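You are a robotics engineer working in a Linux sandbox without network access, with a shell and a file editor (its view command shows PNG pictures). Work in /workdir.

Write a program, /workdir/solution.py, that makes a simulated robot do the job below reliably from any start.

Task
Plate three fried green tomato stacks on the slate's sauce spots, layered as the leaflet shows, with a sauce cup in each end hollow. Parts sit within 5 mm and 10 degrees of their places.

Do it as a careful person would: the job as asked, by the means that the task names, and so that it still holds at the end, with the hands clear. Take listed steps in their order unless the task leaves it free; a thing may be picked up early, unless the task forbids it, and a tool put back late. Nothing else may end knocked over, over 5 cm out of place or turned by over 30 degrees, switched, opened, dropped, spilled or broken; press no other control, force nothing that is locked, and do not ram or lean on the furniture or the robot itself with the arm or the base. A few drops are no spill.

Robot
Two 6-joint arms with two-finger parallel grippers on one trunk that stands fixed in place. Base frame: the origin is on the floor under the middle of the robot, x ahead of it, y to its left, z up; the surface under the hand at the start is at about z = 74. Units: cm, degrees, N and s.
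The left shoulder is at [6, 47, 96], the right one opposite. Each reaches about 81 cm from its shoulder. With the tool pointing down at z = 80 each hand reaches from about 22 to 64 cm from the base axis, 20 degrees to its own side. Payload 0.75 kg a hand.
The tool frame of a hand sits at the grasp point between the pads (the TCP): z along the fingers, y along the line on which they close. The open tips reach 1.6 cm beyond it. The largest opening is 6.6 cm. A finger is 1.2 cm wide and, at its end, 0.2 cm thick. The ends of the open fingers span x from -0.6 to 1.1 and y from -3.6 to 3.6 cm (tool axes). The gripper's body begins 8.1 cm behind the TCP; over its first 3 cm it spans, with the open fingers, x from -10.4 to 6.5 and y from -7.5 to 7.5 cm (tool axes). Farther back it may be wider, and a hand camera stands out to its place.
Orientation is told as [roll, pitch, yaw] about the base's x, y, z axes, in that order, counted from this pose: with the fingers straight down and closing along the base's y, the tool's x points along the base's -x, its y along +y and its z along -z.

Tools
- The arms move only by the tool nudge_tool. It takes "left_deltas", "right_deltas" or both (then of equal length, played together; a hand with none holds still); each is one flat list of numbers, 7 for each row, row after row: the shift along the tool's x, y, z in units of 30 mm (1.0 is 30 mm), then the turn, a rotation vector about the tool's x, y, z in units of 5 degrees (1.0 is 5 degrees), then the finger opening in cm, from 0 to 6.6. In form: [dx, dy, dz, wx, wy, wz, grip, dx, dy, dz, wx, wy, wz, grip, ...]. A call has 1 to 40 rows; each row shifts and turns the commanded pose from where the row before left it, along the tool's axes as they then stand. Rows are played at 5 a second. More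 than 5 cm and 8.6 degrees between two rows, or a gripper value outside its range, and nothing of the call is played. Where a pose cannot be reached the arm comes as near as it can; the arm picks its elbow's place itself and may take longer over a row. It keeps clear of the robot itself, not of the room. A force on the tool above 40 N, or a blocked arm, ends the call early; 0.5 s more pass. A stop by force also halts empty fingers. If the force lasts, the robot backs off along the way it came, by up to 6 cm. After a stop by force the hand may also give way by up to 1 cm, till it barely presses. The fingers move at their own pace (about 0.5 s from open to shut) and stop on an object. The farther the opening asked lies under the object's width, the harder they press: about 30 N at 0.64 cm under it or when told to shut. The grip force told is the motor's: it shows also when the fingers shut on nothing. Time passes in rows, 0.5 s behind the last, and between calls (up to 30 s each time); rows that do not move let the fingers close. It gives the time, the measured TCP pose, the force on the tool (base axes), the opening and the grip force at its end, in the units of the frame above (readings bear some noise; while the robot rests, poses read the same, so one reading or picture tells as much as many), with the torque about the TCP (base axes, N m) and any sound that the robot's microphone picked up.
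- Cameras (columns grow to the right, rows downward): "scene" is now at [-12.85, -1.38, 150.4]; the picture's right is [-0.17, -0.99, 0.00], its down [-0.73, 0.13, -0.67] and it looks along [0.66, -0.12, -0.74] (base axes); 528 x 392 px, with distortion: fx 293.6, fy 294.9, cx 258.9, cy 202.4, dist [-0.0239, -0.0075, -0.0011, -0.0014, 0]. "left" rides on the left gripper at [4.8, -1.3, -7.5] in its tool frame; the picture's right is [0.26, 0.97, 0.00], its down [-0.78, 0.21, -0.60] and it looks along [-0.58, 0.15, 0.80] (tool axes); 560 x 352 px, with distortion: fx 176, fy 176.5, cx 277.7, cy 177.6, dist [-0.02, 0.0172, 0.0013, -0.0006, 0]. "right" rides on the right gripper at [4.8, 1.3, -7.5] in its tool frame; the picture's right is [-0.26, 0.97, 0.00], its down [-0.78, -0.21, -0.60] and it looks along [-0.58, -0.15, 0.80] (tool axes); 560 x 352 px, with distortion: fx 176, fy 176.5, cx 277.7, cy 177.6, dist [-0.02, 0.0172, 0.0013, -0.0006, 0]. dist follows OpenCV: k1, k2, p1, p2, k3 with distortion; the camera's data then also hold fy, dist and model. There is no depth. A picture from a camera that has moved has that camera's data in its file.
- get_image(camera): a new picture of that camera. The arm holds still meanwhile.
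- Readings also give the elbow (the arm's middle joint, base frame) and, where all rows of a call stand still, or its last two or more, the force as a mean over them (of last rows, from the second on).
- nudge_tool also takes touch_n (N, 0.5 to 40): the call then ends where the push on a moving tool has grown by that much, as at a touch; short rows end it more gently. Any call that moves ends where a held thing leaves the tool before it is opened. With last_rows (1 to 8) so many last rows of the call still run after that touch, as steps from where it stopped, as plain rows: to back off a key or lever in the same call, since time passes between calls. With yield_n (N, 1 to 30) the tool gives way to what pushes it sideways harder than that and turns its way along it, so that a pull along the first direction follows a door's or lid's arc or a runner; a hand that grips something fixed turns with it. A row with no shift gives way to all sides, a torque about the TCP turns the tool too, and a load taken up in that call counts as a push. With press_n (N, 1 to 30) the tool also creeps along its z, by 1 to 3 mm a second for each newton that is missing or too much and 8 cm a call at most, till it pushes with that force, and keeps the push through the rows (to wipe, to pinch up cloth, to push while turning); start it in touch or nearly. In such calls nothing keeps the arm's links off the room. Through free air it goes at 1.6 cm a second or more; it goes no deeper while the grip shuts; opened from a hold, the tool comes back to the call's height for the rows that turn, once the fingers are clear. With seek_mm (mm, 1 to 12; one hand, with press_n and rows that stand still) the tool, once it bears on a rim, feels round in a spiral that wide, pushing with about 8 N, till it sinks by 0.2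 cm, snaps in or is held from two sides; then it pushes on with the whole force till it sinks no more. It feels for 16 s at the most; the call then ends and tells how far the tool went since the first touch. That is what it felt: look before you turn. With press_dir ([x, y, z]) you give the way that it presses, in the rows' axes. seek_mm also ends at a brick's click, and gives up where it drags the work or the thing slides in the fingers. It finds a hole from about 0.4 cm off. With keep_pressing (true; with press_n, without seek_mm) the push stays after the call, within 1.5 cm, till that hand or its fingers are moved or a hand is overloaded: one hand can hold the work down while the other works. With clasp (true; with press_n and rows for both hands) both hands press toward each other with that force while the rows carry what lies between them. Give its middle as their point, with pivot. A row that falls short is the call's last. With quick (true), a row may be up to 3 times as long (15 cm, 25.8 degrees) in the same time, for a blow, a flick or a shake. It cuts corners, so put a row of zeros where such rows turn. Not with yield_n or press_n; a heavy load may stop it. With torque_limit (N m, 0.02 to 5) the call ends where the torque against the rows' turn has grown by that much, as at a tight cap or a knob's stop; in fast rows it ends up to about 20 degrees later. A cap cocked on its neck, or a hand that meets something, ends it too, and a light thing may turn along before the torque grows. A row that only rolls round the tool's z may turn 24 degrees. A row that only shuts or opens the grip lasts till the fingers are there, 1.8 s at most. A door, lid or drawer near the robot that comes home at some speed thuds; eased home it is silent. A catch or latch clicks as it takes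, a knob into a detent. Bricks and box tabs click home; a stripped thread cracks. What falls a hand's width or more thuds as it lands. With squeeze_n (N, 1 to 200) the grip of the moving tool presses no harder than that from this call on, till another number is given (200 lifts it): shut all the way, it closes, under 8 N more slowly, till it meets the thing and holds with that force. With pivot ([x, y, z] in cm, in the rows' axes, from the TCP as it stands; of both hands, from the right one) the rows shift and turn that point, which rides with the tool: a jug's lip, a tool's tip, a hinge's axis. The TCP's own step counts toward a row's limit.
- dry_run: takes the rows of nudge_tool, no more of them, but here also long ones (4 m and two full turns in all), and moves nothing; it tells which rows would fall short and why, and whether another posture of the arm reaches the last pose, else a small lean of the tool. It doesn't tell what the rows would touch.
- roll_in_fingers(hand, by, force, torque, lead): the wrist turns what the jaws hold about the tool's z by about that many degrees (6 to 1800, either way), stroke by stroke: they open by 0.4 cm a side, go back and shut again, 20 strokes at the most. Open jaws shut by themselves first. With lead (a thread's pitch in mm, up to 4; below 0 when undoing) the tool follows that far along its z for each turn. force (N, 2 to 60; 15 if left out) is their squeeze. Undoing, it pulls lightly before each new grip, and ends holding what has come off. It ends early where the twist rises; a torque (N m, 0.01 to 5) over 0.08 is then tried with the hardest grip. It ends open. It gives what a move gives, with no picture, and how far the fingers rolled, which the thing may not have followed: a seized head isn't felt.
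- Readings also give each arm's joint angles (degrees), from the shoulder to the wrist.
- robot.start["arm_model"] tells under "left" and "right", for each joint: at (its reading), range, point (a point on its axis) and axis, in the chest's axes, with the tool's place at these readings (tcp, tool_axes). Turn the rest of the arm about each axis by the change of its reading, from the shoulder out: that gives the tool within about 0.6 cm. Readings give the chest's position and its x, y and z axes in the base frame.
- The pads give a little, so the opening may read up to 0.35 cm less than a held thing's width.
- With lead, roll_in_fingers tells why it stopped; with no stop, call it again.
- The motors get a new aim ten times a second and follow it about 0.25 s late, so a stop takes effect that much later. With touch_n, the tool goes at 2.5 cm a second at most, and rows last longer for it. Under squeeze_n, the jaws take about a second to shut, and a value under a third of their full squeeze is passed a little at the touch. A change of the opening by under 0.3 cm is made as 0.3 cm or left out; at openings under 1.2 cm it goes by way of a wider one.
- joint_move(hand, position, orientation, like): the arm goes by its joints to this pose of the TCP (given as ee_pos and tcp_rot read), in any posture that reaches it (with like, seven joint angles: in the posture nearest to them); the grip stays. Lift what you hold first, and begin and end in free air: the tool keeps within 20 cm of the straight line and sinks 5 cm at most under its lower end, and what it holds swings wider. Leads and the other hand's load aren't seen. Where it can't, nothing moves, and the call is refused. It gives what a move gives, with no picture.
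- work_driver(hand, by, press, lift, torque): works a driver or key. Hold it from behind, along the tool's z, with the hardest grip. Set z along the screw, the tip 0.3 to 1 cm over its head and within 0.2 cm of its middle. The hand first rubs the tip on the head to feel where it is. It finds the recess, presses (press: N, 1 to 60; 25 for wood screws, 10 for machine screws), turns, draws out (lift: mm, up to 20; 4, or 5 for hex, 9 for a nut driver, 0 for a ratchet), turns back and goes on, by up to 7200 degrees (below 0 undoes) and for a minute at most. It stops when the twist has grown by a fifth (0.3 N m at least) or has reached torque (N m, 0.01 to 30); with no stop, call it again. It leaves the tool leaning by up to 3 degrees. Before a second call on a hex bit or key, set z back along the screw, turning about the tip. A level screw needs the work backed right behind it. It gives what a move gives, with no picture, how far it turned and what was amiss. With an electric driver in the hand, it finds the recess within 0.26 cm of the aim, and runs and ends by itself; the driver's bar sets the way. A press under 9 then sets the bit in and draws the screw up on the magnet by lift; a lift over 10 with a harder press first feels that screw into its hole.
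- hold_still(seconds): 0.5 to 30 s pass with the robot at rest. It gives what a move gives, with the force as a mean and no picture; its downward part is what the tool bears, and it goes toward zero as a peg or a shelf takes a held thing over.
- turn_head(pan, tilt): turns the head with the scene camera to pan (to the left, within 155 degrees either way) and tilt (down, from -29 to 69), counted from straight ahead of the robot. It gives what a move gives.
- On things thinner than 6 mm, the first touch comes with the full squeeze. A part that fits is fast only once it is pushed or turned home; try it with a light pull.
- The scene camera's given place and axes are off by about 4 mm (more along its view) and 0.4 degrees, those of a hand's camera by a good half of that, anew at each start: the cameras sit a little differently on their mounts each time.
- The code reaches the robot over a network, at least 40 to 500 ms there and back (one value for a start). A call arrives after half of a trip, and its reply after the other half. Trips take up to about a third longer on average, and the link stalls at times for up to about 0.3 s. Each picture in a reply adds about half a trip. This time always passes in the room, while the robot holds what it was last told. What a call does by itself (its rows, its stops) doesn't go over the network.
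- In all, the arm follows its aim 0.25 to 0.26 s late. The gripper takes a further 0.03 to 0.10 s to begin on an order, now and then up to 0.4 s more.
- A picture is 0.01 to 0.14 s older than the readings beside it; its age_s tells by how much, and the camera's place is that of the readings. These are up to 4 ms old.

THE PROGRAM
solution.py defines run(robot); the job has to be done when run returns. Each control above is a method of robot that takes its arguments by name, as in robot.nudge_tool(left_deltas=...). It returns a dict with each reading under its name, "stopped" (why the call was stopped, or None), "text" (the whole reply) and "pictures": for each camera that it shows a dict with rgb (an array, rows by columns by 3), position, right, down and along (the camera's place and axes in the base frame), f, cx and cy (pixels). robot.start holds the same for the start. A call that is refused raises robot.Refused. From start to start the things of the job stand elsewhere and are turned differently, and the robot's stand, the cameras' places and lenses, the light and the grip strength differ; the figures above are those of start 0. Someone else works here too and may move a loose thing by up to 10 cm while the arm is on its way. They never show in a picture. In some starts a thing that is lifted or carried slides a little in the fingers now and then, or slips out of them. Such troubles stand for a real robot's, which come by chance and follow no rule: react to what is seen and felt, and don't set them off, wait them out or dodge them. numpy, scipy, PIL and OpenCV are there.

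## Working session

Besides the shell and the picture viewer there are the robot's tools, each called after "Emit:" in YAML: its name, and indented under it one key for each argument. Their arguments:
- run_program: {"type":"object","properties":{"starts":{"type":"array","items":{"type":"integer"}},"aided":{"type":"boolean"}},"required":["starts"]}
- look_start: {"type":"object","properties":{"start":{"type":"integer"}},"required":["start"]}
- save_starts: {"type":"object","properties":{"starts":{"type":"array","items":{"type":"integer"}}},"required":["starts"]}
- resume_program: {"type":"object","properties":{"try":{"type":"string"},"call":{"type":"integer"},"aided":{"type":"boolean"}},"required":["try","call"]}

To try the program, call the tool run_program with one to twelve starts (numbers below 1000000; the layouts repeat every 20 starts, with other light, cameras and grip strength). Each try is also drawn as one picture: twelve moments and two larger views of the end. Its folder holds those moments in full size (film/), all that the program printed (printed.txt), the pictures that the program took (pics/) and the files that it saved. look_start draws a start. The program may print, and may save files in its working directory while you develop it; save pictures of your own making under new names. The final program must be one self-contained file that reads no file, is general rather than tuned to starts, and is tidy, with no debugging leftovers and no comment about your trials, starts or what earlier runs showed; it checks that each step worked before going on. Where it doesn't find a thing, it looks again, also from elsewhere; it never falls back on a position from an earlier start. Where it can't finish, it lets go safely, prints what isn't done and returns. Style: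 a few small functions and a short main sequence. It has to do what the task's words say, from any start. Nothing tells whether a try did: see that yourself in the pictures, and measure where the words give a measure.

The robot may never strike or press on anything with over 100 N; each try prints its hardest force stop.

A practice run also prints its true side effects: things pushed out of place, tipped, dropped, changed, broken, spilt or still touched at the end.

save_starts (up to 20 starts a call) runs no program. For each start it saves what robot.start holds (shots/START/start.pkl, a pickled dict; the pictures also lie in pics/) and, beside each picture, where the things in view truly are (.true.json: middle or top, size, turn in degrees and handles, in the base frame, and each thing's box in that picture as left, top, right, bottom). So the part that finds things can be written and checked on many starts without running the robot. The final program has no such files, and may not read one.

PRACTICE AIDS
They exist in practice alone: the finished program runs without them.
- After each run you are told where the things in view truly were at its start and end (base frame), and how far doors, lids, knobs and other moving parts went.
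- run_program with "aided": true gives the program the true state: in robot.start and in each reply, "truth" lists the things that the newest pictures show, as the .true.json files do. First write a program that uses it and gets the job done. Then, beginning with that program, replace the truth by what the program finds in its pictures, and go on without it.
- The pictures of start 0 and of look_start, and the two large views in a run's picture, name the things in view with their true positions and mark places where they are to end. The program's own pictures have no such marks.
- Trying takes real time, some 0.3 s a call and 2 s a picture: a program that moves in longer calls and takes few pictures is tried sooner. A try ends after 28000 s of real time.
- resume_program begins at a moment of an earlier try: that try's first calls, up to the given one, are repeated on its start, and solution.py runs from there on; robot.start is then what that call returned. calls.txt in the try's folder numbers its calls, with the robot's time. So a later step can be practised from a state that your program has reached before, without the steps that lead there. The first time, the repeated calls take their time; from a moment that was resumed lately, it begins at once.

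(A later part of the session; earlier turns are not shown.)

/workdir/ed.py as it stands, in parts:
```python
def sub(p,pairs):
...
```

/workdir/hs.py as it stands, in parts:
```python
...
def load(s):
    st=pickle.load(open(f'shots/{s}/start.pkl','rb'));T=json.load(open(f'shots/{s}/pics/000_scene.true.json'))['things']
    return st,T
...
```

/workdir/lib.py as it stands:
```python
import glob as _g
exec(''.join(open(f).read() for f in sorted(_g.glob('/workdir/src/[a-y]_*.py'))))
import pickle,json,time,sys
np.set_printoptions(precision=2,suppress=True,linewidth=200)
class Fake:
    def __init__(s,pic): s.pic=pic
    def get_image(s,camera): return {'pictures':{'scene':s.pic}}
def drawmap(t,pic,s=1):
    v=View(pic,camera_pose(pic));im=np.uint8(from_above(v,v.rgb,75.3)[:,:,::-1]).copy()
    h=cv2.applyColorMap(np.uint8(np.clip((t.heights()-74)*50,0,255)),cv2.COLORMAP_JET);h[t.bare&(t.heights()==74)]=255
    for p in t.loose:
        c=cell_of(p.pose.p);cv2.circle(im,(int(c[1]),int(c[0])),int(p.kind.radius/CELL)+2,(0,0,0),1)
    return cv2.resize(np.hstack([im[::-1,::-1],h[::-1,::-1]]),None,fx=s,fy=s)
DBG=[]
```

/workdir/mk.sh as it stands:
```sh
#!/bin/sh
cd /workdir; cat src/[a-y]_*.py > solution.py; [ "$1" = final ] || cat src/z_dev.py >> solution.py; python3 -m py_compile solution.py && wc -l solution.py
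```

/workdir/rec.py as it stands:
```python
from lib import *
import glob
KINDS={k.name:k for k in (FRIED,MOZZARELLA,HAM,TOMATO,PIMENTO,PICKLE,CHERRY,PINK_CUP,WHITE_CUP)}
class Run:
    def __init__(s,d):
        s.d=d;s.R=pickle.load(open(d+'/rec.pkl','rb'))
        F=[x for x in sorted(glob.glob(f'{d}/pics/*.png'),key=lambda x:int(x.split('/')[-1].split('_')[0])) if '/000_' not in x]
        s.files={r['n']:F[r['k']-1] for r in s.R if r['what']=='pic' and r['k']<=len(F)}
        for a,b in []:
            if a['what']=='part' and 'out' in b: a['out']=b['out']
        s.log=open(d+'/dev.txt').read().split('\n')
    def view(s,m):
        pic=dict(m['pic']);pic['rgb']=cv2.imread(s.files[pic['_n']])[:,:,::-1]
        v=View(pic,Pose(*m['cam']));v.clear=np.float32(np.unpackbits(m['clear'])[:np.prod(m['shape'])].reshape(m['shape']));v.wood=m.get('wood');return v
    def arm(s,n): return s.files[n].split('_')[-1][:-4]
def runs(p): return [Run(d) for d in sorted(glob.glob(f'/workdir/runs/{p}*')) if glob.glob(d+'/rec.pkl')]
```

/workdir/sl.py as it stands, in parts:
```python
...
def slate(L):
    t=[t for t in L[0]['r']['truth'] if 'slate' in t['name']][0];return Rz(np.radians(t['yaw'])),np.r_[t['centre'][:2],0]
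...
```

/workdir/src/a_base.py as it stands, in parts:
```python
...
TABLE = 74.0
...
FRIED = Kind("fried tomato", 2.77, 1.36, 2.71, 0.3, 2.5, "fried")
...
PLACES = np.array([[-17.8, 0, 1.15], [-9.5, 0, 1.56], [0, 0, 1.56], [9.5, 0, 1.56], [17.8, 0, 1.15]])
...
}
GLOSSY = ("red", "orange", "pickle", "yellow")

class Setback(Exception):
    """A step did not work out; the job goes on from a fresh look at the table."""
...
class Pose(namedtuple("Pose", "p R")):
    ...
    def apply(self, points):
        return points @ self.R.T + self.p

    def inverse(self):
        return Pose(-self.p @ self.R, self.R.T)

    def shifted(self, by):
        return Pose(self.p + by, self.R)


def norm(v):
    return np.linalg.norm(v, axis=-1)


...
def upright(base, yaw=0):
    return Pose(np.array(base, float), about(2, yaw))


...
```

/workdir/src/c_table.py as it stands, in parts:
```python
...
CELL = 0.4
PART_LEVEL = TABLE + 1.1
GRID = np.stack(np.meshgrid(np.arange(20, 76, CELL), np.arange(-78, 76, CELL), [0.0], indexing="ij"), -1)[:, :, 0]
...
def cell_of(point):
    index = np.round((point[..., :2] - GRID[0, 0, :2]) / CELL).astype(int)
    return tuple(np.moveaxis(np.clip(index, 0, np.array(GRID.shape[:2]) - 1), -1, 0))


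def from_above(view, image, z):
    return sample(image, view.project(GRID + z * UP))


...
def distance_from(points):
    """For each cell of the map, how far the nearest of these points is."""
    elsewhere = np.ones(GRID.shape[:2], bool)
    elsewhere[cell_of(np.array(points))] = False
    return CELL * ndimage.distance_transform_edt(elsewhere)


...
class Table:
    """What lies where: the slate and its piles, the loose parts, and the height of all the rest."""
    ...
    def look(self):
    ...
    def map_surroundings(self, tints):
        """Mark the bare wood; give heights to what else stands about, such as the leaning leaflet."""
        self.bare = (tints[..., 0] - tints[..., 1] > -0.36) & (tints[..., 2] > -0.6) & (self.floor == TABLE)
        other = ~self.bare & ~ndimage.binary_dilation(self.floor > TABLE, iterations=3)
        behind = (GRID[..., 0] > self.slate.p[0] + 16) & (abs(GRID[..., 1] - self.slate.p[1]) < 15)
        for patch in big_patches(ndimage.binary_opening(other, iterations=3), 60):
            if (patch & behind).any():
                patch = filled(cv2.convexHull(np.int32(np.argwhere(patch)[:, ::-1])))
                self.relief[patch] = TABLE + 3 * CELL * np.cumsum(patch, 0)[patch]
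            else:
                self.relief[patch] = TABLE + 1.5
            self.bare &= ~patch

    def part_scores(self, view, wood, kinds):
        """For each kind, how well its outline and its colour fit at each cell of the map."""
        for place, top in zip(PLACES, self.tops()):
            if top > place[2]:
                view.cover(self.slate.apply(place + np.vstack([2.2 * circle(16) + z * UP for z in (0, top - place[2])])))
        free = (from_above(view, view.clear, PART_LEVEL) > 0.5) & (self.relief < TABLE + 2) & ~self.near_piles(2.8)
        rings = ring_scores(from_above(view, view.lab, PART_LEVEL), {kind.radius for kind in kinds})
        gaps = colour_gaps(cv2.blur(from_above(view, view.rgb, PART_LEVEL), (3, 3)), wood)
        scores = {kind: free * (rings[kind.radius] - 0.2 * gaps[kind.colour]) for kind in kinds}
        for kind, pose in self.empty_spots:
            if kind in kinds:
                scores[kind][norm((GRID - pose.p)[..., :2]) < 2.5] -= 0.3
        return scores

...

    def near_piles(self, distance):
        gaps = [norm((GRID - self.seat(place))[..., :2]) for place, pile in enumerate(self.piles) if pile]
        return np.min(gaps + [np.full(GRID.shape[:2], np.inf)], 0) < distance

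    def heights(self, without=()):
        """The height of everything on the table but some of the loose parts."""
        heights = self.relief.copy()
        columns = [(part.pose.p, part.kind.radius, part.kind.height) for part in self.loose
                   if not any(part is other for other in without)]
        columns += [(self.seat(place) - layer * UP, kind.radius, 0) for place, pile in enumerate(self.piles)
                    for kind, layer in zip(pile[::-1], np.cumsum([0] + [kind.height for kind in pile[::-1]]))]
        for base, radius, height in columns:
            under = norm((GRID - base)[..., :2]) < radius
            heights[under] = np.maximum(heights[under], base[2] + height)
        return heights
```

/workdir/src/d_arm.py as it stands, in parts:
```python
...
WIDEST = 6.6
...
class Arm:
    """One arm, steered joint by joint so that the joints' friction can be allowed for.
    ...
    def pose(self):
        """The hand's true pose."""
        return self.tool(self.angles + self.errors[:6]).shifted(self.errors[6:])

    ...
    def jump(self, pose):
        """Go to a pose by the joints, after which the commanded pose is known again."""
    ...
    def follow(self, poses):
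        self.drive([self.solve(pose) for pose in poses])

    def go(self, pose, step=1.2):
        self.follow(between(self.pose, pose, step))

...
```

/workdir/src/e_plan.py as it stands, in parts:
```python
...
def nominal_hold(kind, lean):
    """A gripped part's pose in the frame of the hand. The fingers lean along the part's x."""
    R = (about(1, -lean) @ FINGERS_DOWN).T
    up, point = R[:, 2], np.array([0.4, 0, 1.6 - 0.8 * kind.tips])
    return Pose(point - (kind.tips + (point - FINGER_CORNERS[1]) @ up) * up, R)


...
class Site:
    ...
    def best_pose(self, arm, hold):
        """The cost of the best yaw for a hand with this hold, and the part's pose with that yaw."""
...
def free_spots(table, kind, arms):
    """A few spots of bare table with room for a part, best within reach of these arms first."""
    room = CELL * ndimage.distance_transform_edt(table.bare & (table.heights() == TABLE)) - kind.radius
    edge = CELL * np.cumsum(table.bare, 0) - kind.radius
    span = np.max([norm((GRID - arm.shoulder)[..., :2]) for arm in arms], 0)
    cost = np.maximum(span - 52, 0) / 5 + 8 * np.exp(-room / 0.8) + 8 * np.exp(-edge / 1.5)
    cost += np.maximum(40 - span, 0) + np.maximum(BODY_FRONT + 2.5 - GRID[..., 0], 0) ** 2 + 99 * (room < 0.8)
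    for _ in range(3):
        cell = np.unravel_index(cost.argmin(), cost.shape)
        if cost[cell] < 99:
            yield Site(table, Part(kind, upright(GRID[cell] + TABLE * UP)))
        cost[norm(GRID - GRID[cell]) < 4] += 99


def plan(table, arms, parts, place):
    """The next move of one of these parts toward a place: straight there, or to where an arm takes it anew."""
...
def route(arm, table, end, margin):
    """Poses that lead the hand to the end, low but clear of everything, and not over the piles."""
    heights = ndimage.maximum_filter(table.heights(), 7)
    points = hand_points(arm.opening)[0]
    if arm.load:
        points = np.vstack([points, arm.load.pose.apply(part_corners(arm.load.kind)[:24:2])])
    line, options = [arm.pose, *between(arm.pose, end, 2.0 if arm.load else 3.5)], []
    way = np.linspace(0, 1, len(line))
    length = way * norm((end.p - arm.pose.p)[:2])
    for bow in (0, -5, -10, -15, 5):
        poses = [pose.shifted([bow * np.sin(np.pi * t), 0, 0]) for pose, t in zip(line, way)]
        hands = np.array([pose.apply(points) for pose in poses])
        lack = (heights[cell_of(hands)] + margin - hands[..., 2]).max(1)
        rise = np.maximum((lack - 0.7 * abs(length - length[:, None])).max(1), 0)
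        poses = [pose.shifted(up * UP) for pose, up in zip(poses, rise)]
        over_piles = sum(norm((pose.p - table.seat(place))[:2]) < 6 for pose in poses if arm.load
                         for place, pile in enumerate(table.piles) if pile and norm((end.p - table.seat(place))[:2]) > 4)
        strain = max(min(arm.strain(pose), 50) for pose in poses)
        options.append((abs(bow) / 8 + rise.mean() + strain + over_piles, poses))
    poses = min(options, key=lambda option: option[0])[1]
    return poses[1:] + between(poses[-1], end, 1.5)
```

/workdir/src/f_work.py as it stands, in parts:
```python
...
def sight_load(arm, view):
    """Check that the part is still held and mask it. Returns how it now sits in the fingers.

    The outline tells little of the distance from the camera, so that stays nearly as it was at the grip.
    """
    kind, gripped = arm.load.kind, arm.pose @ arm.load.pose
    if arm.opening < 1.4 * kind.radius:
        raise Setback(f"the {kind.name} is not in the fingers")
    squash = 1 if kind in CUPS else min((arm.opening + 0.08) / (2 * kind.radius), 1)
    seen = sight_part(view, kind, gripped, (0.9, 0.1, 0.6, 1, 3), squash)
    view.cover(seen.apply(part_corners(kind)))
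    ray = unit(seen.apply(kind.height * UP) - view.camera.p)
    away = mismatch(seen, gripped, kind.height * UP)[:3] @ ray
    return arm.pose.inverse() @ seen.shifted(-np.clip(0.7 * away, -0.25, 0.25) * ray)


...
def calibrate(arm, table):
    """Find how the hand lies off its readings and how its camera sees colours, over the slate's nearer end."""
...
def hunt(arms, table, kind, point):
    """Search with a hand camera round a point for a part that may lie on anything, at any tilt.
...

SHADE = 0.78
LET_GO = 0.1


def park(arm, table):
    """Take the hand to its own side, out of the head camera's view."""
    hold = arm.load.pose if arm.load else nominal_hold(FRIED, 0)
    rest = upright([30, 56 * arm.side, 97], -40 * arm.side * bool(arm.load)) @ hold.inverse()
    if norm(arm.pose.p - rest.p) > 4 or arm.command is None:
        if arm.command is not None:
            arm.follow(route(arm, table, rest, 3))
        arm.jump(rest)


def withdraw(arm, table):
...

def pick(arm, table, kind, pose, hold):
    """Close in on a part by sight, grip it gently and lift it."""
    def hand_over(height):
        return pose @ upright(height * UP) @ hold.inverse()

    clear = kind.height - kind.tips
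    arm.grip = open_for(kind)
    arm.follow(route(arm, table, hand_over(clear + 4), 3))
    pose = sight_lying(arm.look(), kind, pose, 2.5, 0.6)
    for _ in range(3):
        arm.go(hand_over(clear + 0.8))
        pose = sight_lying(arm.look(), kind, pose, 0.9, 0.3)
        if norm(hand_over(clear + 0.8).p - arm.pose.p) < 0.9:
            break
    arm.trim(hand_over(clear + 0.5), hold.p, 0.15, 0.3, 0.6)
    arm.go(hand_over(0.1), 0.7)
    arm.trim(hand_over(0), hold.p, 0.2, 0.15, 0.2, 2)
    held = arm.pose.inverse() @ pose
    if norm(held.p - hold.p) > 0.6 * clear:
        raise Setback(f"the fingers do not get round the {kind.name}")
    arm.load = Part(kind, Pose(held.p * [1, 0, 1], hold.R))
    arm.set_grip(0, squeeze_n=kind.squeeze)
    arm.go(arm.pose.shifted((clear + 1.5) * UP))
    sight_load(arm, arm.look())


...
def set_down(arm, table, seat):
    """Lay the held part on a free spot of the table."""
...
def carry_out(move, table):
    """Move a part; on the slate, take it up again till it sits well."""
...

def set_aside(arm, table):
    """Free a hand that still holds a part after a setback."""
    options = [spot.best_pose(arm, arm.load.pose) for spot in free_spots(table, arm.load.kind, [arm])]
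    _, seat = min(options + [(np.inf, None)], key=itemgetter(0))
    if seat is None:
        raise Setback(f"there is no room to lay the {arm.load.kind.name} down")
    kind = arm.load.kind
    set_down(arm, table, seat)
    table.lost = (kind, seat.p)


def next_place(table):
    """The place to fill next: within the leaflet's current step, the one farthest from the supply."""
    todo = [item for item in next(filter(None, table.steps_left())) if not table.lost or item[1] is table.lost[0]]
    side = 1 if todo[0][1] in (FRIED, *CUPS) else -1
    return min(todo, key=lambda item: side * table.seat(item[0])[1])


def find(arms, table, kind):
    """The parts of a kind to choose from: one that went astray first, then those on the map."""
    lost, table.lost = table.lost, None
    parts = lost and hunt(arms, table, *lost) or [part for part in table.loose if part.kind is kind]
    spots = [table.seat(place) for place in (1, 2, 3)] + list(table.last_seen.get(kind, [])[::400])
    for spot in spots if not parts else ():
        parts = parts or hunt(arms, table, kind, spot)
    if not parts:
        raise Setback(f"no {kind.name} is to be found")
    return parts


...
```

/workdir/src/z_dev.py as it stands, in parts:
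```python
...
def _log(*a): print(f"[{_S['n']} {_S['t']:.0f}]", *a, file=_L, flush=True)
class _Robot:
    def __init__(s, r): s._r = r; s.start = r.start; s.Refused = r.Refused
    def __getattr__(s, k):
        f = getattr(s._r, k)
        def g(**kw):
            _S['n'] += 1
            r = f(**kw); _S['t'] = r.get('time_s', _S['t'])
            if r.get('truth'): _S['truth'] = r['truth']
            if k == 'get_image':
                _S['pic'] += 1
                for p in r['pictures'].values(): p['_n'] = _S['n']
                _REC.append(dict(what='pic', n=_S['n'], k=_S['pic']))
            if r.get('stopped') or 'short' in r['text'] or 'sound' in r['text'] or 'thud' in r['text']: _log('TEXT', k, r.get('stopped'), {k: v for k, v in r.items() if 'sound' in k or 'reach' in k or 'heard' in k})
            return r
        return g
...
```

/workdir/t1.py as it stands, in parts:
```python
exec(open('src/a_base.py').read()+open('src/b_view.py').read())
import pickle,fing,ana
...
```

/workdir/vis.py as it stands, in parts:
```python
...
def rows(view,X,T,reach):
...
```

```bash
cd /workdir && grep -rh "out of reach" runs/*/dev.txt runs/*/printed.txt runs/*/calls.txt 2>/dev/null | cut -c1-500 | sort | uniq | head -5; sed -n 350,356p runs/014_start0/calls.txt | cut -c1-300; python3 - <<'E'
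from rec import *
for run in runs('015')+runs('014'):
    o=[]
    for r in run.R:
        if r['what']=='look' and r.get('truth'):
            o.append(r)
    f=run.files[o[0]['n']];pic=json.load(open(f[:-4]+'.json'));pic['rgb']=cv2.imread(f)[:,:,::-1];t=Table(Fake(pic));t.look()
    top=t.bare|(t.floor>TABLE);edge=[round(float(GRID[top[:,j].argmax(),j,0]),1) for j in (75,145,195,245,315)]
    print(run.d[-8:],'front edge at y=-48..48',edge,'slate x',t.slate.p[0].round(1))
E
```

```text
right hand out of reach, approached as far as the arm can: row 7 (row 7: the arm would meet the robot's body; short by 0.7 cm and 0.0 degrees)
{'stopped': None, 'time_s': 12.6, 'right_ee_pos': [22.52, -31.97, 82.1], 'right_tcp_rot': [0.1, -14.3, -49.9], 'right_contact_force': [3.2, 3.5, -3.7], 'right_wrist_torque': [0.07, -0.01, 0.05], 'right_width': 6.61, 'right_finger_force': 0.1, 'right_joint angles': [54.7, -0.3, 0.0, 145.2, -21.6, 40.7, 121.7], 'right_elbow': [9.41, -42.29, 125.98], 'right hand out of reach, approached as far as the arm can': "row 7 (row 7: the arm would meet the robot's body; short by 0.7 cm and 0.0 degrees)", "r
350 572.8 s nudge_tool
351 574.7 s nudge_tool
352 576.8 s nudge_tool
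353 577.7 s joint_move
354 580.5 s nudge_tool
355 581.3 s joint_move
356 581.4 s get_image
_start10 front edge at y=-48..48 [30.8, 31.2, 31.2, 28.8, 29.6] slate x 50.0
_start11 front edge at y=-48..48 [23.6, 23.6, 23.6, 23.6, 23.6] slate x 43.7
_start12 front edge at y=-48..48 [24.8, 24.4, 24.4, 24.4, 22.4] slate x 43.5
_start13 front edge at y=-48..48 [24.8, 24.8, 24.8, 24.8, 23.2] slate x 46.4
_start14 front edge at y=-48..48 [25.6, 26.0, 26.0, 26.0, 26.0] slate x 49.4
_start15 front edge at y=-48..48 [22.0, 22.0, 22.0, 22.0, 22.4] slate x 45.7
5_start3 front edge at y=-48..48 [25.2, 25.2, 25.2, 25.2, 23.6] slate x 42.5
5_start4 front edge at y=-48..48 [25.2, 25.2, 24.8, 24.8, 24.8] slate x 46.4
5_start6 front edge at y=-48..48 [24.4, 24.4, 24.4, 24.8, 24.8] slate x 50.4
5_start7 front edge at y=-48..48 [22.0, 22.0, 22.0, 22.0, 22.0] slate x 42.6
4_start0 front edge at y=-48..48 [23.6, 23.2, 23.2, 23.2, 23.2] slate x 37.8
4_start2 front edge at y=-48..48 [21.6, 22.0, 22.0, 22.0, 22.4] slate x 38.0
```

```bash
cd /workdir && cat > /tmp/e.py <<'E'
import sys; sys.path.insert(0,'/workdir')
from ed import sub
sub('c_table.py',[
(("    def near_piles","    def heights"),""),
('''        free = (from_above(view, view.clear, PART_LEVEL) > 0.5) & (self.relief < TABLE + 2) & ~self.near_piles(2.8)
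''','''        free = (from_above(view, view.clear, PART_LEVEL) > 0.5) & (self.relief < TABLE + 2)
        free &= distance_from(self.slate.apply(PLACES)) > 2.5
'''),
('''            self.bare &= ~patch
''','''            self.bare &= ~patch
        self.inset = CELL * np.cumsum(self.bare | (self.floor > TABLE), 0)
'''),
('"""Mark the bare wood; give heights to what else stands about, such as the leaning leaflet."""',
 '"""Mark the bare wood and the table\'s front edge; give heights to the leaning leaflet and other things."""'),
])
sub('e_plan.py',[
('''    edge = CELL * np.cumsum(table.bare, 0) - kind.radius
''',''),
("8 * np.exp(-edge / 1.5)","8 * np.exp((kind.radius - table.inset) / 1.5)"),
('"""Poses that lead the hand to the end, low but clear of everything, and not over the piles."""',
 '"""Poses that lead the hand to the end, low but clear of everything; a load stays over the table and off the piles."""'),
(("        over_piles = sum(","        strain = max("),'''        path = np.array([pose.p for pose in poses])
        risk = (table.inset[cell_of(path)] < 4).sum() + sum((norm((path - pile)[:, :2]) < 6).sum() for pile in piles)
'''),
("    for bow in (0, -5, -10, -15, 5):\n",'''    piles = [table.seat(place) for place, pile in enumerate(table.piles) if pile and norm((end.p - table.seat(place))[:2]) > 4]
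    for bow in (0, -4, -8, -12, 4, 8):
'''),
("strain + over_piles,","strain + risk * bool(arm.load),"),
])
sub('a_base.py',[
('''GLOSSY = (''','''SHADE = 0.78  # The table under a hand is this much darker than its lit parts.
GLOSSY = (''')])
sub('f_work.py',[
("SHADE = 0.78\nLET_GO = 0.1\n","LET_GO = 0.1  # Height over its seat at which a part is released.\n"),
("np.clip(0.7 * away, -0.25, 0.25)","np.clip(0.5 * away, -0.15, 0.15)"),
("so that stays nearly as it was at the grip.","so that is drawn toward what it was at the grip."),
(("def park","def pick"),'''def park(arm, table):
    """Take the empty hand to its own side, out of the head camera's view."""
    rest = upright([30, 56 * arm.side, 97]) @ nominal_hold(FRIED, 0).inverse()
    if norm(arm.pose.p - rest.p) > 4 or arm.command is None:
        if arm.command is not None:
            arm.follow(route(arm, table, rest, 3))
        arm.jump(rest)


'''),
(("def set_aside","def next_place"),'''def set_aside(arm, table):
    """Free a hand that still holds a part after a setback."""
    kind, hold = arm.load
    _, seat = min([spot.best_pose(arm, hold) for spot in free_spots(table, kind, [arm])] + [(np.inf, None)], key=itemgetter(0))
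    if seat is None:
        raise Setback(f"there is no room to lay the {kind.name} down")
    set_down(arm, table, seat)
    table.lost = (kind, seat.p)


def withdraw(arm, table):
    """From wherever a step left the hand: up, rid of what it holds, and out of the way."""
    above = arm.pose.shifted([max(29 - arm.pose.p[0], 0), 0, 2.5])
    if arm.command is None and table.slate:
        arm.jump(above)
    elif above.p[2] < 92:
        arm.go(above)
    if arm.load and arm.opening > 0.5:
        set_aside(arm, table)
    arm.load, arm.grip = None, WIDEST
    park(arm, table)


'''),
(("def find(",""),'''def find(arms, table, kind, place):
    """The parts of a kind to choose from: one that went astray first, then those on the map."""
    lost, table.lost = table.lost, None
    parts = lost and hunt(arms, table, *lost) or [part for part in table.loose if part.kind is kind]
    for spot in [table.seat(place), *table.last_seen.get(kind, [])[::400], *table.slate.apply(PLACES[1:4])]:
        parts = parts or hunt(arms, table, kind, spot)
    if not parts:
        raise Setback(f"no {kind.name} is to be found")
    return [part for part in parts if part.pose.p[2] > TABLE + 1] or parts


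def advance(table, arms):
    """Look at the table and take the job one move further."""
    table.look()
    for arm in arms:
        if arm.wood is None:
            calibrate(arm, table)
    place, kind = next_place(table)
    move = plan(table, arms, find(arms, table, kind, place), place)
    try:
        carry_out(move, table)
    except Setback:
        table.lost = (kind, move.arm.pose.apply(move.hold.p))
        table.failed_grips.append(move.grip)
        raise


def run(robot):
    table, arms = Table(robot), [Arm(robot, "left"), Arm(robot, "right")]
    robot.turn_head(pan=0, tilt=50)
    fruitless = 0
    while fruitless < 15:
        missing = table.missing()
        try:
            for arm in arms:
                withdraw(arm, table)
            if not missing or fruitless >= 12:
                break
            advance(table, arms)
        except (Setback, robot.Refused) as setback:
            print("Setback:", setback)
        fruitless = fruitless + 1 if table.missing() == missing else 0
    print("Not done:" if table.missing() else "Done.", *(f"{kind.name} at place {place};" for place, kind in table.missing()))
'''),
])
sub('z_dev.py',[
("            r = f(**kw); _S['t']","            r = s.fake(f, kw) if k == 'nudge_tool' else f(**kw); _S['t']"),
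("    def __getattr__(s, k):",'''    def fake(s, f, kw):
        key = [k for k in kw if 'deltas' in k][0]; rows = np.reshape(kw[key], (-1, 7)).copy(); w = _S.get(key, 0)
        if not (len(rows) > 10 and rows[0, 6] == 0 and w > 1 and _RNG.random() < _FAKE):
            r = f(**kw); _S[key] = r[key[:-6] + 'width']; return r
        k = _RNG.integers(2, len(rows) - 2); rows = rows[:k + 2]; rows[k:, 6] = min(w + 0.9, 6.6)
        f(**{key: rows.ravel().tolist()}); r = f(**{key: [0.0] * 21}); _S['n'] += 1; _S[key] = 0
        _log('TEXT FAKE DROP at', r[key[:-6] + 'ee_pos'], 'w', r[key[:-6] + 'width'])
        return dict(r, stopped='fake')
    def __getattr__(s, k):'''),
("class _Robot:","_FAKE = 0.3; _RNG = np.random.default_rng()\nclass _Robot:"),
])
E
python3 /tmp/e.py && sed -i 's/^SHADE = 0.78  # .*/SHADE = 0.78  # A part under a hand gets this share of the light that the table round it gets./' src/a_base.py && ./mk.sh && OMP_NUM_THREADS=1 python3 h3.py | tail -10
```

```text
1258 solution.py
err [0.32 0.6  1.09] time 1.2531165951176693
fried to own [0.36 0.7  0.79] false [0.23 0.36 0.38]
mozzarel own [0.23 0.61 0.83] false [0.34 0.43 0.46]
red toma own [0.76 0.81 0.85] false [0.23 0.34 0.35]
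pickle own [0.6  0.63 0.74] false [0.32 0.38 0.41]
ham own [0.7  0.72 0.8 ] false [0.15 0.34 0.35]
pimento  own [0.15 0.72 0.78] false [0.29 0.42 0.45]
cherry t own [0.55 0.58 0.67] false [0.21 0.32 0.33]
pink sau own [0.71 0.72 0.82] false [0.29 0.48 0.5 ]
white sa own [0.79 0.8  0.85] false [0.38 0.51 0.51]
```

Emit:
run_program:
  starts: [4,16,17,18,19,22]
  aided: true

```text
start 4: the program ran to its end; ended at 1247 s after 679 calls; force stops 0; side effects: none; picture: runs/016_start4/film.png
truly, at the start (base frame, cm): slate platter middle [46.6, 10.8, 74.8], turned -91.0 degrees; fried green tomato middle [54.2, 49.7, 75.1], turned -91.0 degrees; mozzarella round middle [53.9, -17.1, 74.9], turned -44.0 degrees; red tomato slice middle [44.8, -23.2, 74.9], turned 3.0 degrees; fried green tomato middle [54.1, 40.7, 75.1], turned 50.0 degrees; pickle chip middle [50.7, -38.1, 74.5], turned -127.0 degrees; fried green tomato middle [47.6, 49.8, 75.1], turned 144.0 degrees; ham round middle [44.9, -17.0, 74.9], turned -169.0 degrees; pimento cheese round middle [53.8, -23.3, 74.9], turned -122.0 degrees; fried green tomato middle [47.5, 40.8, 75.1], turned -75.0 degrees; yellow cherry tomato half middle [40.1, -36.9, 74.9], turned 104.0 degrees; fried green tomato middle [41.0, 49.8, 75.1], turned 19.0 degrees; mozzarella round middle [35.7, -29.3, 74.9], turned 66.0 degrees; red tomato slice middle [35.9, -16.9, 74.9], turned 113.0 degrees; fried green tomato middle [40.9, 40.8, 75.1], turned 160.0 degrees; pickle chip middle [35.8, -23.1, 74.9], turned -153.0 degrees
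truly, at the end (base frame, cm): slate platter middle [46.6, 10.8, 74.8], turned -91.0 degrees; fried green tomato middle [46.3, 1.2, 79.9], turned -161.0 degrees; red tomato slice middle [46.9, 20.4, 78.6], turned 49.0 degrees; fried green tomato middle [46.7, 20.3, 79.9], turned 73.0 degrees; pickle chip middle [46.3, 1.2, 81.1], turned -142.0 degrees; fried green tomato middle [46.3, 1.3, 76.3], turned 140.0 degrees; ham round middle [46.6, 10.8, 77.5], turned 135.0 degrees; pimento cheese round middle [46.5, 10.7, 78.6], turned -129.0 degrees; fried green tomato middle [46.9, 20.3, 76.3], turned -80.0 degrees; yellow cherry tomato half middle [46.6, 10.8, 81.4], turned 153.0 degrees; fried green tomato middle [46.7, 10.8, 76.3], turned 2.0 degrees; mozzarella round middle [46.8, 20.3, 77.5], turned 81.0 degrees; fried green tomato middle [46.6, 10.9, 79.9], turned 97.0 degrees; pickle chip middle [46.9, 20.3, 81.1], turned -69.0 degrees; pink sauce cup middle [47.0, 28.7, 76.8], turned 179.0 degrees; white sauce cup middle [46.1, -7.0, 76.8], turned 160.0 degrees
Setback: the right arm was stopped: fake
Setback: the mozzarella is not where it was expected
Setback: the mozzarella is not where it was expected
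Setback: the right arm was stopped: fake
Setback: the right arm was stopped: fake
Setback: the right arm was stopped: fake
Setback: the left arm was stopped: fake
Setback: the left arm was stopped: fake
Setback: the right arm was stopped: fake
Setback: the right arm was stopped: fake
Setback: the left arm was stopped: fake
Setback: the left arm was stopped: fake
Done.

start 16: the program ran to its end; ended at 1516 s after 723 calls; force stops 0; side effects: none; picture: runs/016_start16/film.png
truly, at the start (base frame, cm): slate platter middle [44.9, 4.5, 74.8], turned -86.0 degrees; fried green tomato middle [52.0, 44.0, 75.1], turned -97.0 degrees; mozzarella round middle [49.0, -23.3, 74.9], turned -43.0 degrees; red tomato slice middle [40.0, -29.5, 74.9], turned 4.0 degrees; fried green tomato middle [50.9, 35.1, 75.1], turned 44.0 degrees; pickle chip middle [51.4, -51.4, 74.5], turned -171.0 degrees; fried green tomato middle [45.4, 44.8, 75.1], turned 138.0 degrees; ham round middle [40.0, -23.3, 74.9], turned -168.0 degrees; pimento cheese round middle [49.0, -29.5, 74.9], turned -121.0 degrees; fried green tomato middle [44.3, 35.9, 75.1], turned -81.0 degrees; yellow cherry tomato half middle [46.1, -46.4, 74.9], turned 21.0 degrees; fried green tomato middle [38.9, 45.6, 75.1], turned 13.0 degrees; mozzarella round middle [31.0, -35.7, 74.9], turned 67.0 degrees; red tomato slice middle [31.0, -23.3, 74.9], turned 114.0 degrees; fried green tomato middle [37.8, 36.7, 75.1], turned 154.0 degrees; pickle chip middle [31.0, -29.5, 74.9], turned -152.0 degrees
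truly, at the end (base frame, cm): slate platter middle [44.9, 4.5, 74.8], turned -86.0 degrees; fried green tomato middle [45.6, -5.0, 79.9], turned -91.0 degrees; mozzarella round middle [44.3, 13.9, 77.5], turned 54.0 degrees; red tomato slice middle [44.4, 13.9, 78.6], turned 70.0 degrees; fried green tomato middle [44.3, 13.8, 79.9], turned 76.0 degrees; pickle chip middle [44.2, 13.8, 81.1], turned -142.0 degrees; fried green tomato middle [44.9, 4.4, 76.3], turned 52.0 degrees; ham round middle [45.0, 4.5, 77.5], turned 156.0 degrees; pimento cheese round middle [44.9, 4.5, 78.6], turned -40.0 degrees; fried green tomato middle [45.6, -5.0, 76.3], turned -89.0 degrees; yellow cherry tomato half middle [44.8, 4.3, 81.4], turned 10.0 degrees; fried green tomato middle [44.3, 13.9, 76.3], turned 8.0 degrees; mozzarella round middle [45.5, -5.0, 77.5], turned -178.0 degrees; red tomato slice middle [45.6, -5.0, 78.6], turned 109.0 degrees; fried green tomato middle [45.0, 4.4, 79.9], turned 74.0 degrees; pickle chip middle [45.5, -5.1, 81.1], turned -67.0 degrees
Setback: the left arm was stopped: fake
Setback: the left arm was stopped: fake
Setback: the left arm was stopped: fake
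Setback: the right arm was stopped: fake
Setback: the right arm was stopped: fake
Setback: the left arm was stopped: fake
Setback: the left arm was stopped: fake
Setback: the right arm was stopped: fake
Setback: the left arm was stopped: fake
Setback: the left arm was stopped: fake
Setback: the left arm was stopped: fake
Setback: the left arm was stopped: fake
Setback: the left arm was stopped: fake
Setback: the right arm was stopped: fake
Done.

start 17: the program ran to its end; ended at 1084 s after 591 calls; force stops 0; side effects: none; picture: runs/016_start17/film.png
truly, at the start (base frame, cm): slate platter middle [44.5, 0.1, 74.8], turned -90.0 degrees; fried green tomato middle [53.0, 39.2, 75.1], turned -90.0 degrees; mozzarella round middle [55.4, -27.3, 74.9], turned -43.0 degrees; red tomato slice middle [46.5, -33.5, 74.9], turned 4.0 degrees; fried green tomato middle [53.1, 30.2, 75.1], turned 51.0 degrees; pickle chip middle [42.4, -51.9, 74.5], turned 143.0 degrees; fried green tomato middle [46.4, 39.2, 75.1], turned 145.0 degrees; ham round middle [46.4, -27.3, 74.9], turned -168.0 degrees; pimento cheese round middle [55.5, -33.5, 74.9], turned -121.0 degrees; fried green tomato middle [46.5, 30.2, 75.1], turned -74.0 degrees; yellow cherry tomato half middle [55.9, -49.7, 74.9], turned 120.0 degrees; fried green tomato middle [39.8, 39.1, 75.1], turned 20.0 degrees; mozzarella round middle [37.5, -39.7, 74.9], turned 67.0 degrees; red tomato slice middle [37.4, -27.3, 74.9], turned 114.0 degrees; fried green tomato middle [39.9, 30.1, 75.1], turned 161.0 degrees; pickle chip middle [37.5, -33.5, 74.9], turned -152.0 degrees
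truly, at the end (base frame, cm): slate platter middle [44.5, 0.1, 74.8], turned -90.0 degrees; fried green tomato middle [44.6, 0.1, 79.9], turned -165.0 degrees; mozzarella round middle [44.4, -9.4, 77.5], turned -114.0 degrees; red tomato slice middle [45.3, 9.7, 78.6], turned 158.0 degrees; fried green tomato middle [44.5, -9.5, 79.9], turned -29.0 degrees; pickle chip middle [47.9, 45.1, 75.4], turned -72.0 degrees; fried green tomato middle [44.5, 0.1, 76.3], turned 55.0 degrees; ham round middle [44.5, 0.0, 77.5], turned -179.0 degrees; pimento cheese round middle [44.6, 0.2, 78.6], turned -80.0 degrees; fried green tomato middle [44.4, -9.4, 76.3], turned -130.0 degrees; yellow cherry tomato half middle [44.3, -0.1, 81.4], turned 161.0 degrees; fried green tomato middle [45.2, 9.5, 79.9], turned 1.0 degrees; mozzarella round middle [44.7, 9.5, 77.5], turned 2.0 degrees; red tomato slice middle [44.5, -9.3, 78.6], turned 104.0 degrees; fried green tomato middle [44.6, 9.6, 76.3], turned 146.0 degrees; pickle chip middle [44.4, 9.5, 81.1], turned -1.0 degrees
Setback: the left arm was stopped: fake
Setback: the right arm was stopped: fake
Setback: the right arm was stopped: fake
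Setback: the right arm was stopped: fake
Setback: the right arm was stopped: fake
Setback: the left arm was stopped: fake
Setback: the right arm was stopped: fake
Setback: the left arm was stopped: fake
Setback: the left arm was stopped: fake
Setback: the pickle is not where it was expected
Setback: the left arm was stopped: fake
Setback: the right arm was stopped: fake
Setback: the pickle or its place is out of reach
Setback: the pickle or its place is out of reach
Setback: the pickle or its place is out of reach
Setback: the pickle or its place is out of reach
Setback: the pickle or its place is out of reach
Setback: the pickle or its place is out of reach
Setback: the pickle or its place is out of reach
Setback: the pickle or its place is out of reach
Setback: the pickle or its place is out of reach
Setback: the pickle or its place is out of reach
Setback: the pickle or its place is out of reach
Setback: the pickle or its place is out of reach
Not done: pickle at place 3; pink sauce cup at place 0; white sauce cup at place 4;

start 18: the program ran to its end; ended at 1023 s after 551 calls; force stops 0; side effects: none; picture: runs/016_start18/film.png
truly, at the start (base frame, cm): slate platter middle [34.2, 15.3, 74.8], turned -98.0 degrees; fried green tomato middle [50.0, 54.0, 75.1], turned -90.0 degrees; mozzarella round middle [49.0, -13.3, 74.9], turned -43.0 degrees; red tomato slice middle [40.0, -19.5, 74.9], turned 4.0 degrees; fried green tomato middle [50.0, 45.0, 75.1], turned 51.0 degrees; pickle chip middle [47.4, -35.2, 74.5], turned 104.0 degrees; fried green tomato middle [43.4, 54.0, 75.1], turned 145.0 degrees; ham round middle [40.0, -13.3, 74.9], turned -168.0 degrees; pimento cheese round middle [49.0, -19.5, 74.9], turned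 -121.0 degrees; fried green tomato middle [43.4, 45.0, 75.1], turned -74.0 degrees; yellow cherry tomato half middle [39.9, -35.0, 74.9], turned -113.0 degrees; fried green tomato middle [36.8, 54.0, 75.1], turned 20.0 degrees; mozzarella round middle [31.0, -25.7, 74.9], turned 67.0 degrees; red tomato slice middle [31.0, -13.3, 74.9], turned 114.0 degrees; fried green tomato middle [36.8, 45.0, 75.1], turned 161.0 degrees; pickle chip middle [31.0, -19.5, 74.9], turned -152.0 degrees
truly, at the end (base frame, cm): slate platter middle [34.2, 15.3, 74.8], turned -98.0 degrees; fried green tomato middle [35.6, 24.7, 79.9], turned -145.0 degrees; mozzarella round middle [35.4, 24.6, 77.5], turned 22.0 degrees; red tomato slice middle [35.6, 24.7, 78.6], turned 21.0 degrees; fried green tomato middle [34.2, 15.3, 79.9], turned -9.0 degrees; pickle chip middle [35.6, 24.6, 81.1], turned 125.0 degrees; fried green tomato middle [35.6, 24.7, 76.3], turned 130.0 degrees; ham round middle [34.2, 15.3, 77.5], turned 171.0 degrees; pimento cheese round middle [34.2, 15.4, 78.6], turned -40.0 degrees; fried green tomato middle [32.9, 6.0, 76.3], turned -168.0 degrees; yellow cherry tomato half middle [34.1, 15.1, 81.4], turned 39.0 degrees; fried green tomato middle [32.9, 5.9, 79.9], turned 5.0 degrees; fried green tomato middle [34.2, 15.5, 76.3], turned 112.0 degrees; pickle chip middle [32.7, 5.8, 81.1], turned -144.0 degrees; pink sauce cup middle [36.7, 32.9, 76.8], turned -156.0 degrees; white sauce cup middle [31.6, -2.2, 76.8], turned 176.0 degrees
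Setback: the left arm was stopped: fake
Setback: the left arm was stopped: stopped in row 1 (left hand): the held thing left the tool; the commanded pose is now the measured one
Setback: the left arm was stopped: fake
Setback: the right arm was stopped: fake
Setback: the fingers do not get round the pickle
Done.

start 19: the program ran to its end; ended at 1004 s after 581 calls; force stops 0; side effects: none; picture: runs/016_start19/film.png
truly, at the start (base frame, cm): slate platter middle [45.6, 0.2, 74.8], turned 85.0 degrees; fried green tomato middle [55.2, 39.4, 75.1], turned -91.0 degrees; mozzarella round middle [53.3, -28.2, 74.9], turned -45.0 degrees; red tomato slice middle [44.2, -34.2, 74.9], turned 2.0 degrees; fried green tomato middle [55.0, 30.4, 75.1], turned 50.0 degrees; pickle chip middle [56.8, -54.5, 74.5], turned -138.0 degrees; fried green tomato middle [48.6, 39.5, 75.1], turned 144.0 degrees; ham round middle [44.4, -28.0, 74.9], turned -170.0 degrees; pimento cheese round middle [53.2, -34.4, 74.9], turned -123.0 degrees; fried green tomato middle [48.4, 30.5, 75.1], turned -75.0 degrees; yellow cherry tomato half middle [44.9, -49.2, 74.9], turned -76.0 degrees; fried green tomato middle [42.0, 39.7, 75.1], turned 19.0 degrees; mozzarella round middle [35.0, -40.1, 74.9], turned 65.0 degrees; red tomato slice middle [35.4, -27.7, 74.9], turned 112.0 degrees; fried green tomato middle [41.8, 30.7, 75.1], turned 160.0 degrees; pickle chip middle [35.2, -33.9, 74.9], turned -154.0 degrees
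truly, at the end (base frame, cm): slate platter middle [45.6, 0.2, 74.8], turned 85.0 degrees; fried green tomato middle [45.7, 0.2, 79.9], turned -148.0 degrees; mozzarella round middle [44.8, -9.3, 77.5], turned -41.0 degrees; red tomato slice middle [46.3, 9.7, 78.6], turned 10.0 degrees; fried green tomato middle [46.4, 9.6, 79.9], turned -56.0 degrees; pickle chip middle [46.3, 9.7, 81.1], turned -78.0 degrees; fried green tomato middle [44.9, -9.4, 76.3], turned 165.0 degrees; ham round middle [45.6, 0.2, 77.5], turned 173.0 degrees; pimento cheese round middle [45.7, 0.3, 78.6], turned -69.0 degrees; fried green tomato middle [45.6, 0.3, 76.3], turned -145.0 degrees; yellow cherry tomato half middle [45.6, 0.1, 81.4], turned -81.0 degrees; fried green tomato middle [44.9, -9.3, 79.9], turned 43.0 degrees; mozzarella round middle [46.5, 9.6, 77.5], turned 78.0 degrees; fried green tomato middle [46.3, 9.7, 76.3], turned 150.0 degrees; pickle chip middle [44.8, -9.3, 81.1], turned -123.0 degrees; pink sauce cup middle [44.1, -17.6, 76.8], turned -89.0 degrees
Setback: the left arm was stopped: fake
Setback: the right arm was stopped: fake
Setback: the mozzarella is not where it was expected
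Setback: the right arm was stopped: fake
Setback: the left arm was stopped: fake
Done.

start 22: the program ran to its end; ended at 1400 s after 714 calls; force stops 0; side effects: stacks cup0 on the floor; picture: runs/016_start22/film.png
truly, at the start (base frame, cm): slate platter middle [37.8, 15.0, 74.8], turned 81.0 degrees; fried green tomato middle [50.0, 54.0, 75.1], turned -90.0 degrees; mozzarella round middle [49.0, -13.3, 74.9], turned -43.0 degrees; red tomato slice middle [40.0, -19.5, 74.9], turned 4.0 degrees; fried green tomato middle [50.0, 45.0, 75.1], turned 51.0 degrees; pickle chip middle [51.9, -32.2, 74.5], turned 129.0 degrees; fried green tomato middle [43.4, 54.0, 75.1], turned 145.0 degrees; ham round middle [40.0, -13.3, 74.9], turned -168.0 degrees; pimento cheese round middle [49.0, -19.5, 74.9], turned -121.0 degrees; fried green tomato middle [43.4, 45.0, 75.1], turned -74.0 degrees; yellow cherry tomato half middle [42.1, -34.3, 74.9], turned -153.0 degrees; fried green tomato middle [36.8, 54.0, 75.1], turned 20.0 degrees; mozzarella round middle [31.0, -25.7, 74.9], turned 67.0 degrees; red tomato slice middle [31.0, -13.3, 74.9], turned 114.0 degrees; fried green tomato middle [36.8, 45.0, 75.1], turned 161.0 degrees; pickle chip middle [31.0, -19.5, 74.9], turned -152.0 degrees
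truly, at the end (base frame, cm): slate platter middle [37.8, 15.0, 74.8], turned 81.0 degrees; fried green tomato middle [39.2, 24.3, 79.9], turned 115.0 degrees; red tomato slice middle [36.2, 5.6, 78.6], turned -9.0 degrees; fried green tomato middle [37.8, 14.9, 79.9], turned -10.0 degrees; pickle chip middle [39.4, 24.4, 81.1], turned 53.0 degrees; fried green tomato middle [39.3, 24.4, 76.3], turned 137.0 degrees; ham round middle [37.6, 15.1, 77.5], turned -39.0 degrees; fried green tomato middle [36.2, 5.6, 76.3], turned -168.0 degrees; yellow cherry tomato half middle [37.7, 14.9, 81.4], turned -120.0 degrees; fried green tomato middle [36.3, 5.5, 79.9], turned -76.0 degrees; fried green tomato middle [37.6, 15.1, 76.3], turned 148.0 degrees; pickle chip middle [36.4, 5.6, 81.1], turned -79.0 degrees; white sauce cup middle [30.0, 54.0, 76.1], turned -90.0 degrees; blue enamel tray middle [40.0, 49.5, 74.6], turned -90.0 degrees
Setback: the right arm was stopped: fake
Setback: the right arm was stopped: fake
Setback: the left arm was stopped: fake
Setback: the right arm was stopped: fake
Setback: the left arm was stopped: fake
Setback: the fingers do not get round the fried tomato
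Setback: the left arm was stopped: fake
Setback: the right arm was stopped: fake
Setback: the left arm was stopped: fake
Setback: the right arm was stopped: fake
Setback: the left arm was stopped: fake
Setback: the pink sauce cup is not where it was expected
Setback: the pink sauce cup is not where it was expected
Setback: the pink sauce cup is not where it was expected
Setback: the pink sauce cup is not where it was expected
Setback: the pink sauce cup is not where it was expected
Setback: the pink sauce cup is not where it was expected
Setback: the pink sauce cup is not where it was expected
Setback: the pink sauce cup is not where it was expected
Setback: the pink sauce cup is not where it was expected
Setback: the pink sauce cup is not where it was expected
Setback: the pink sauce cup is not where it was expected
Not done: pink sauce cup at place 0; white sauce cup at place 4;
```

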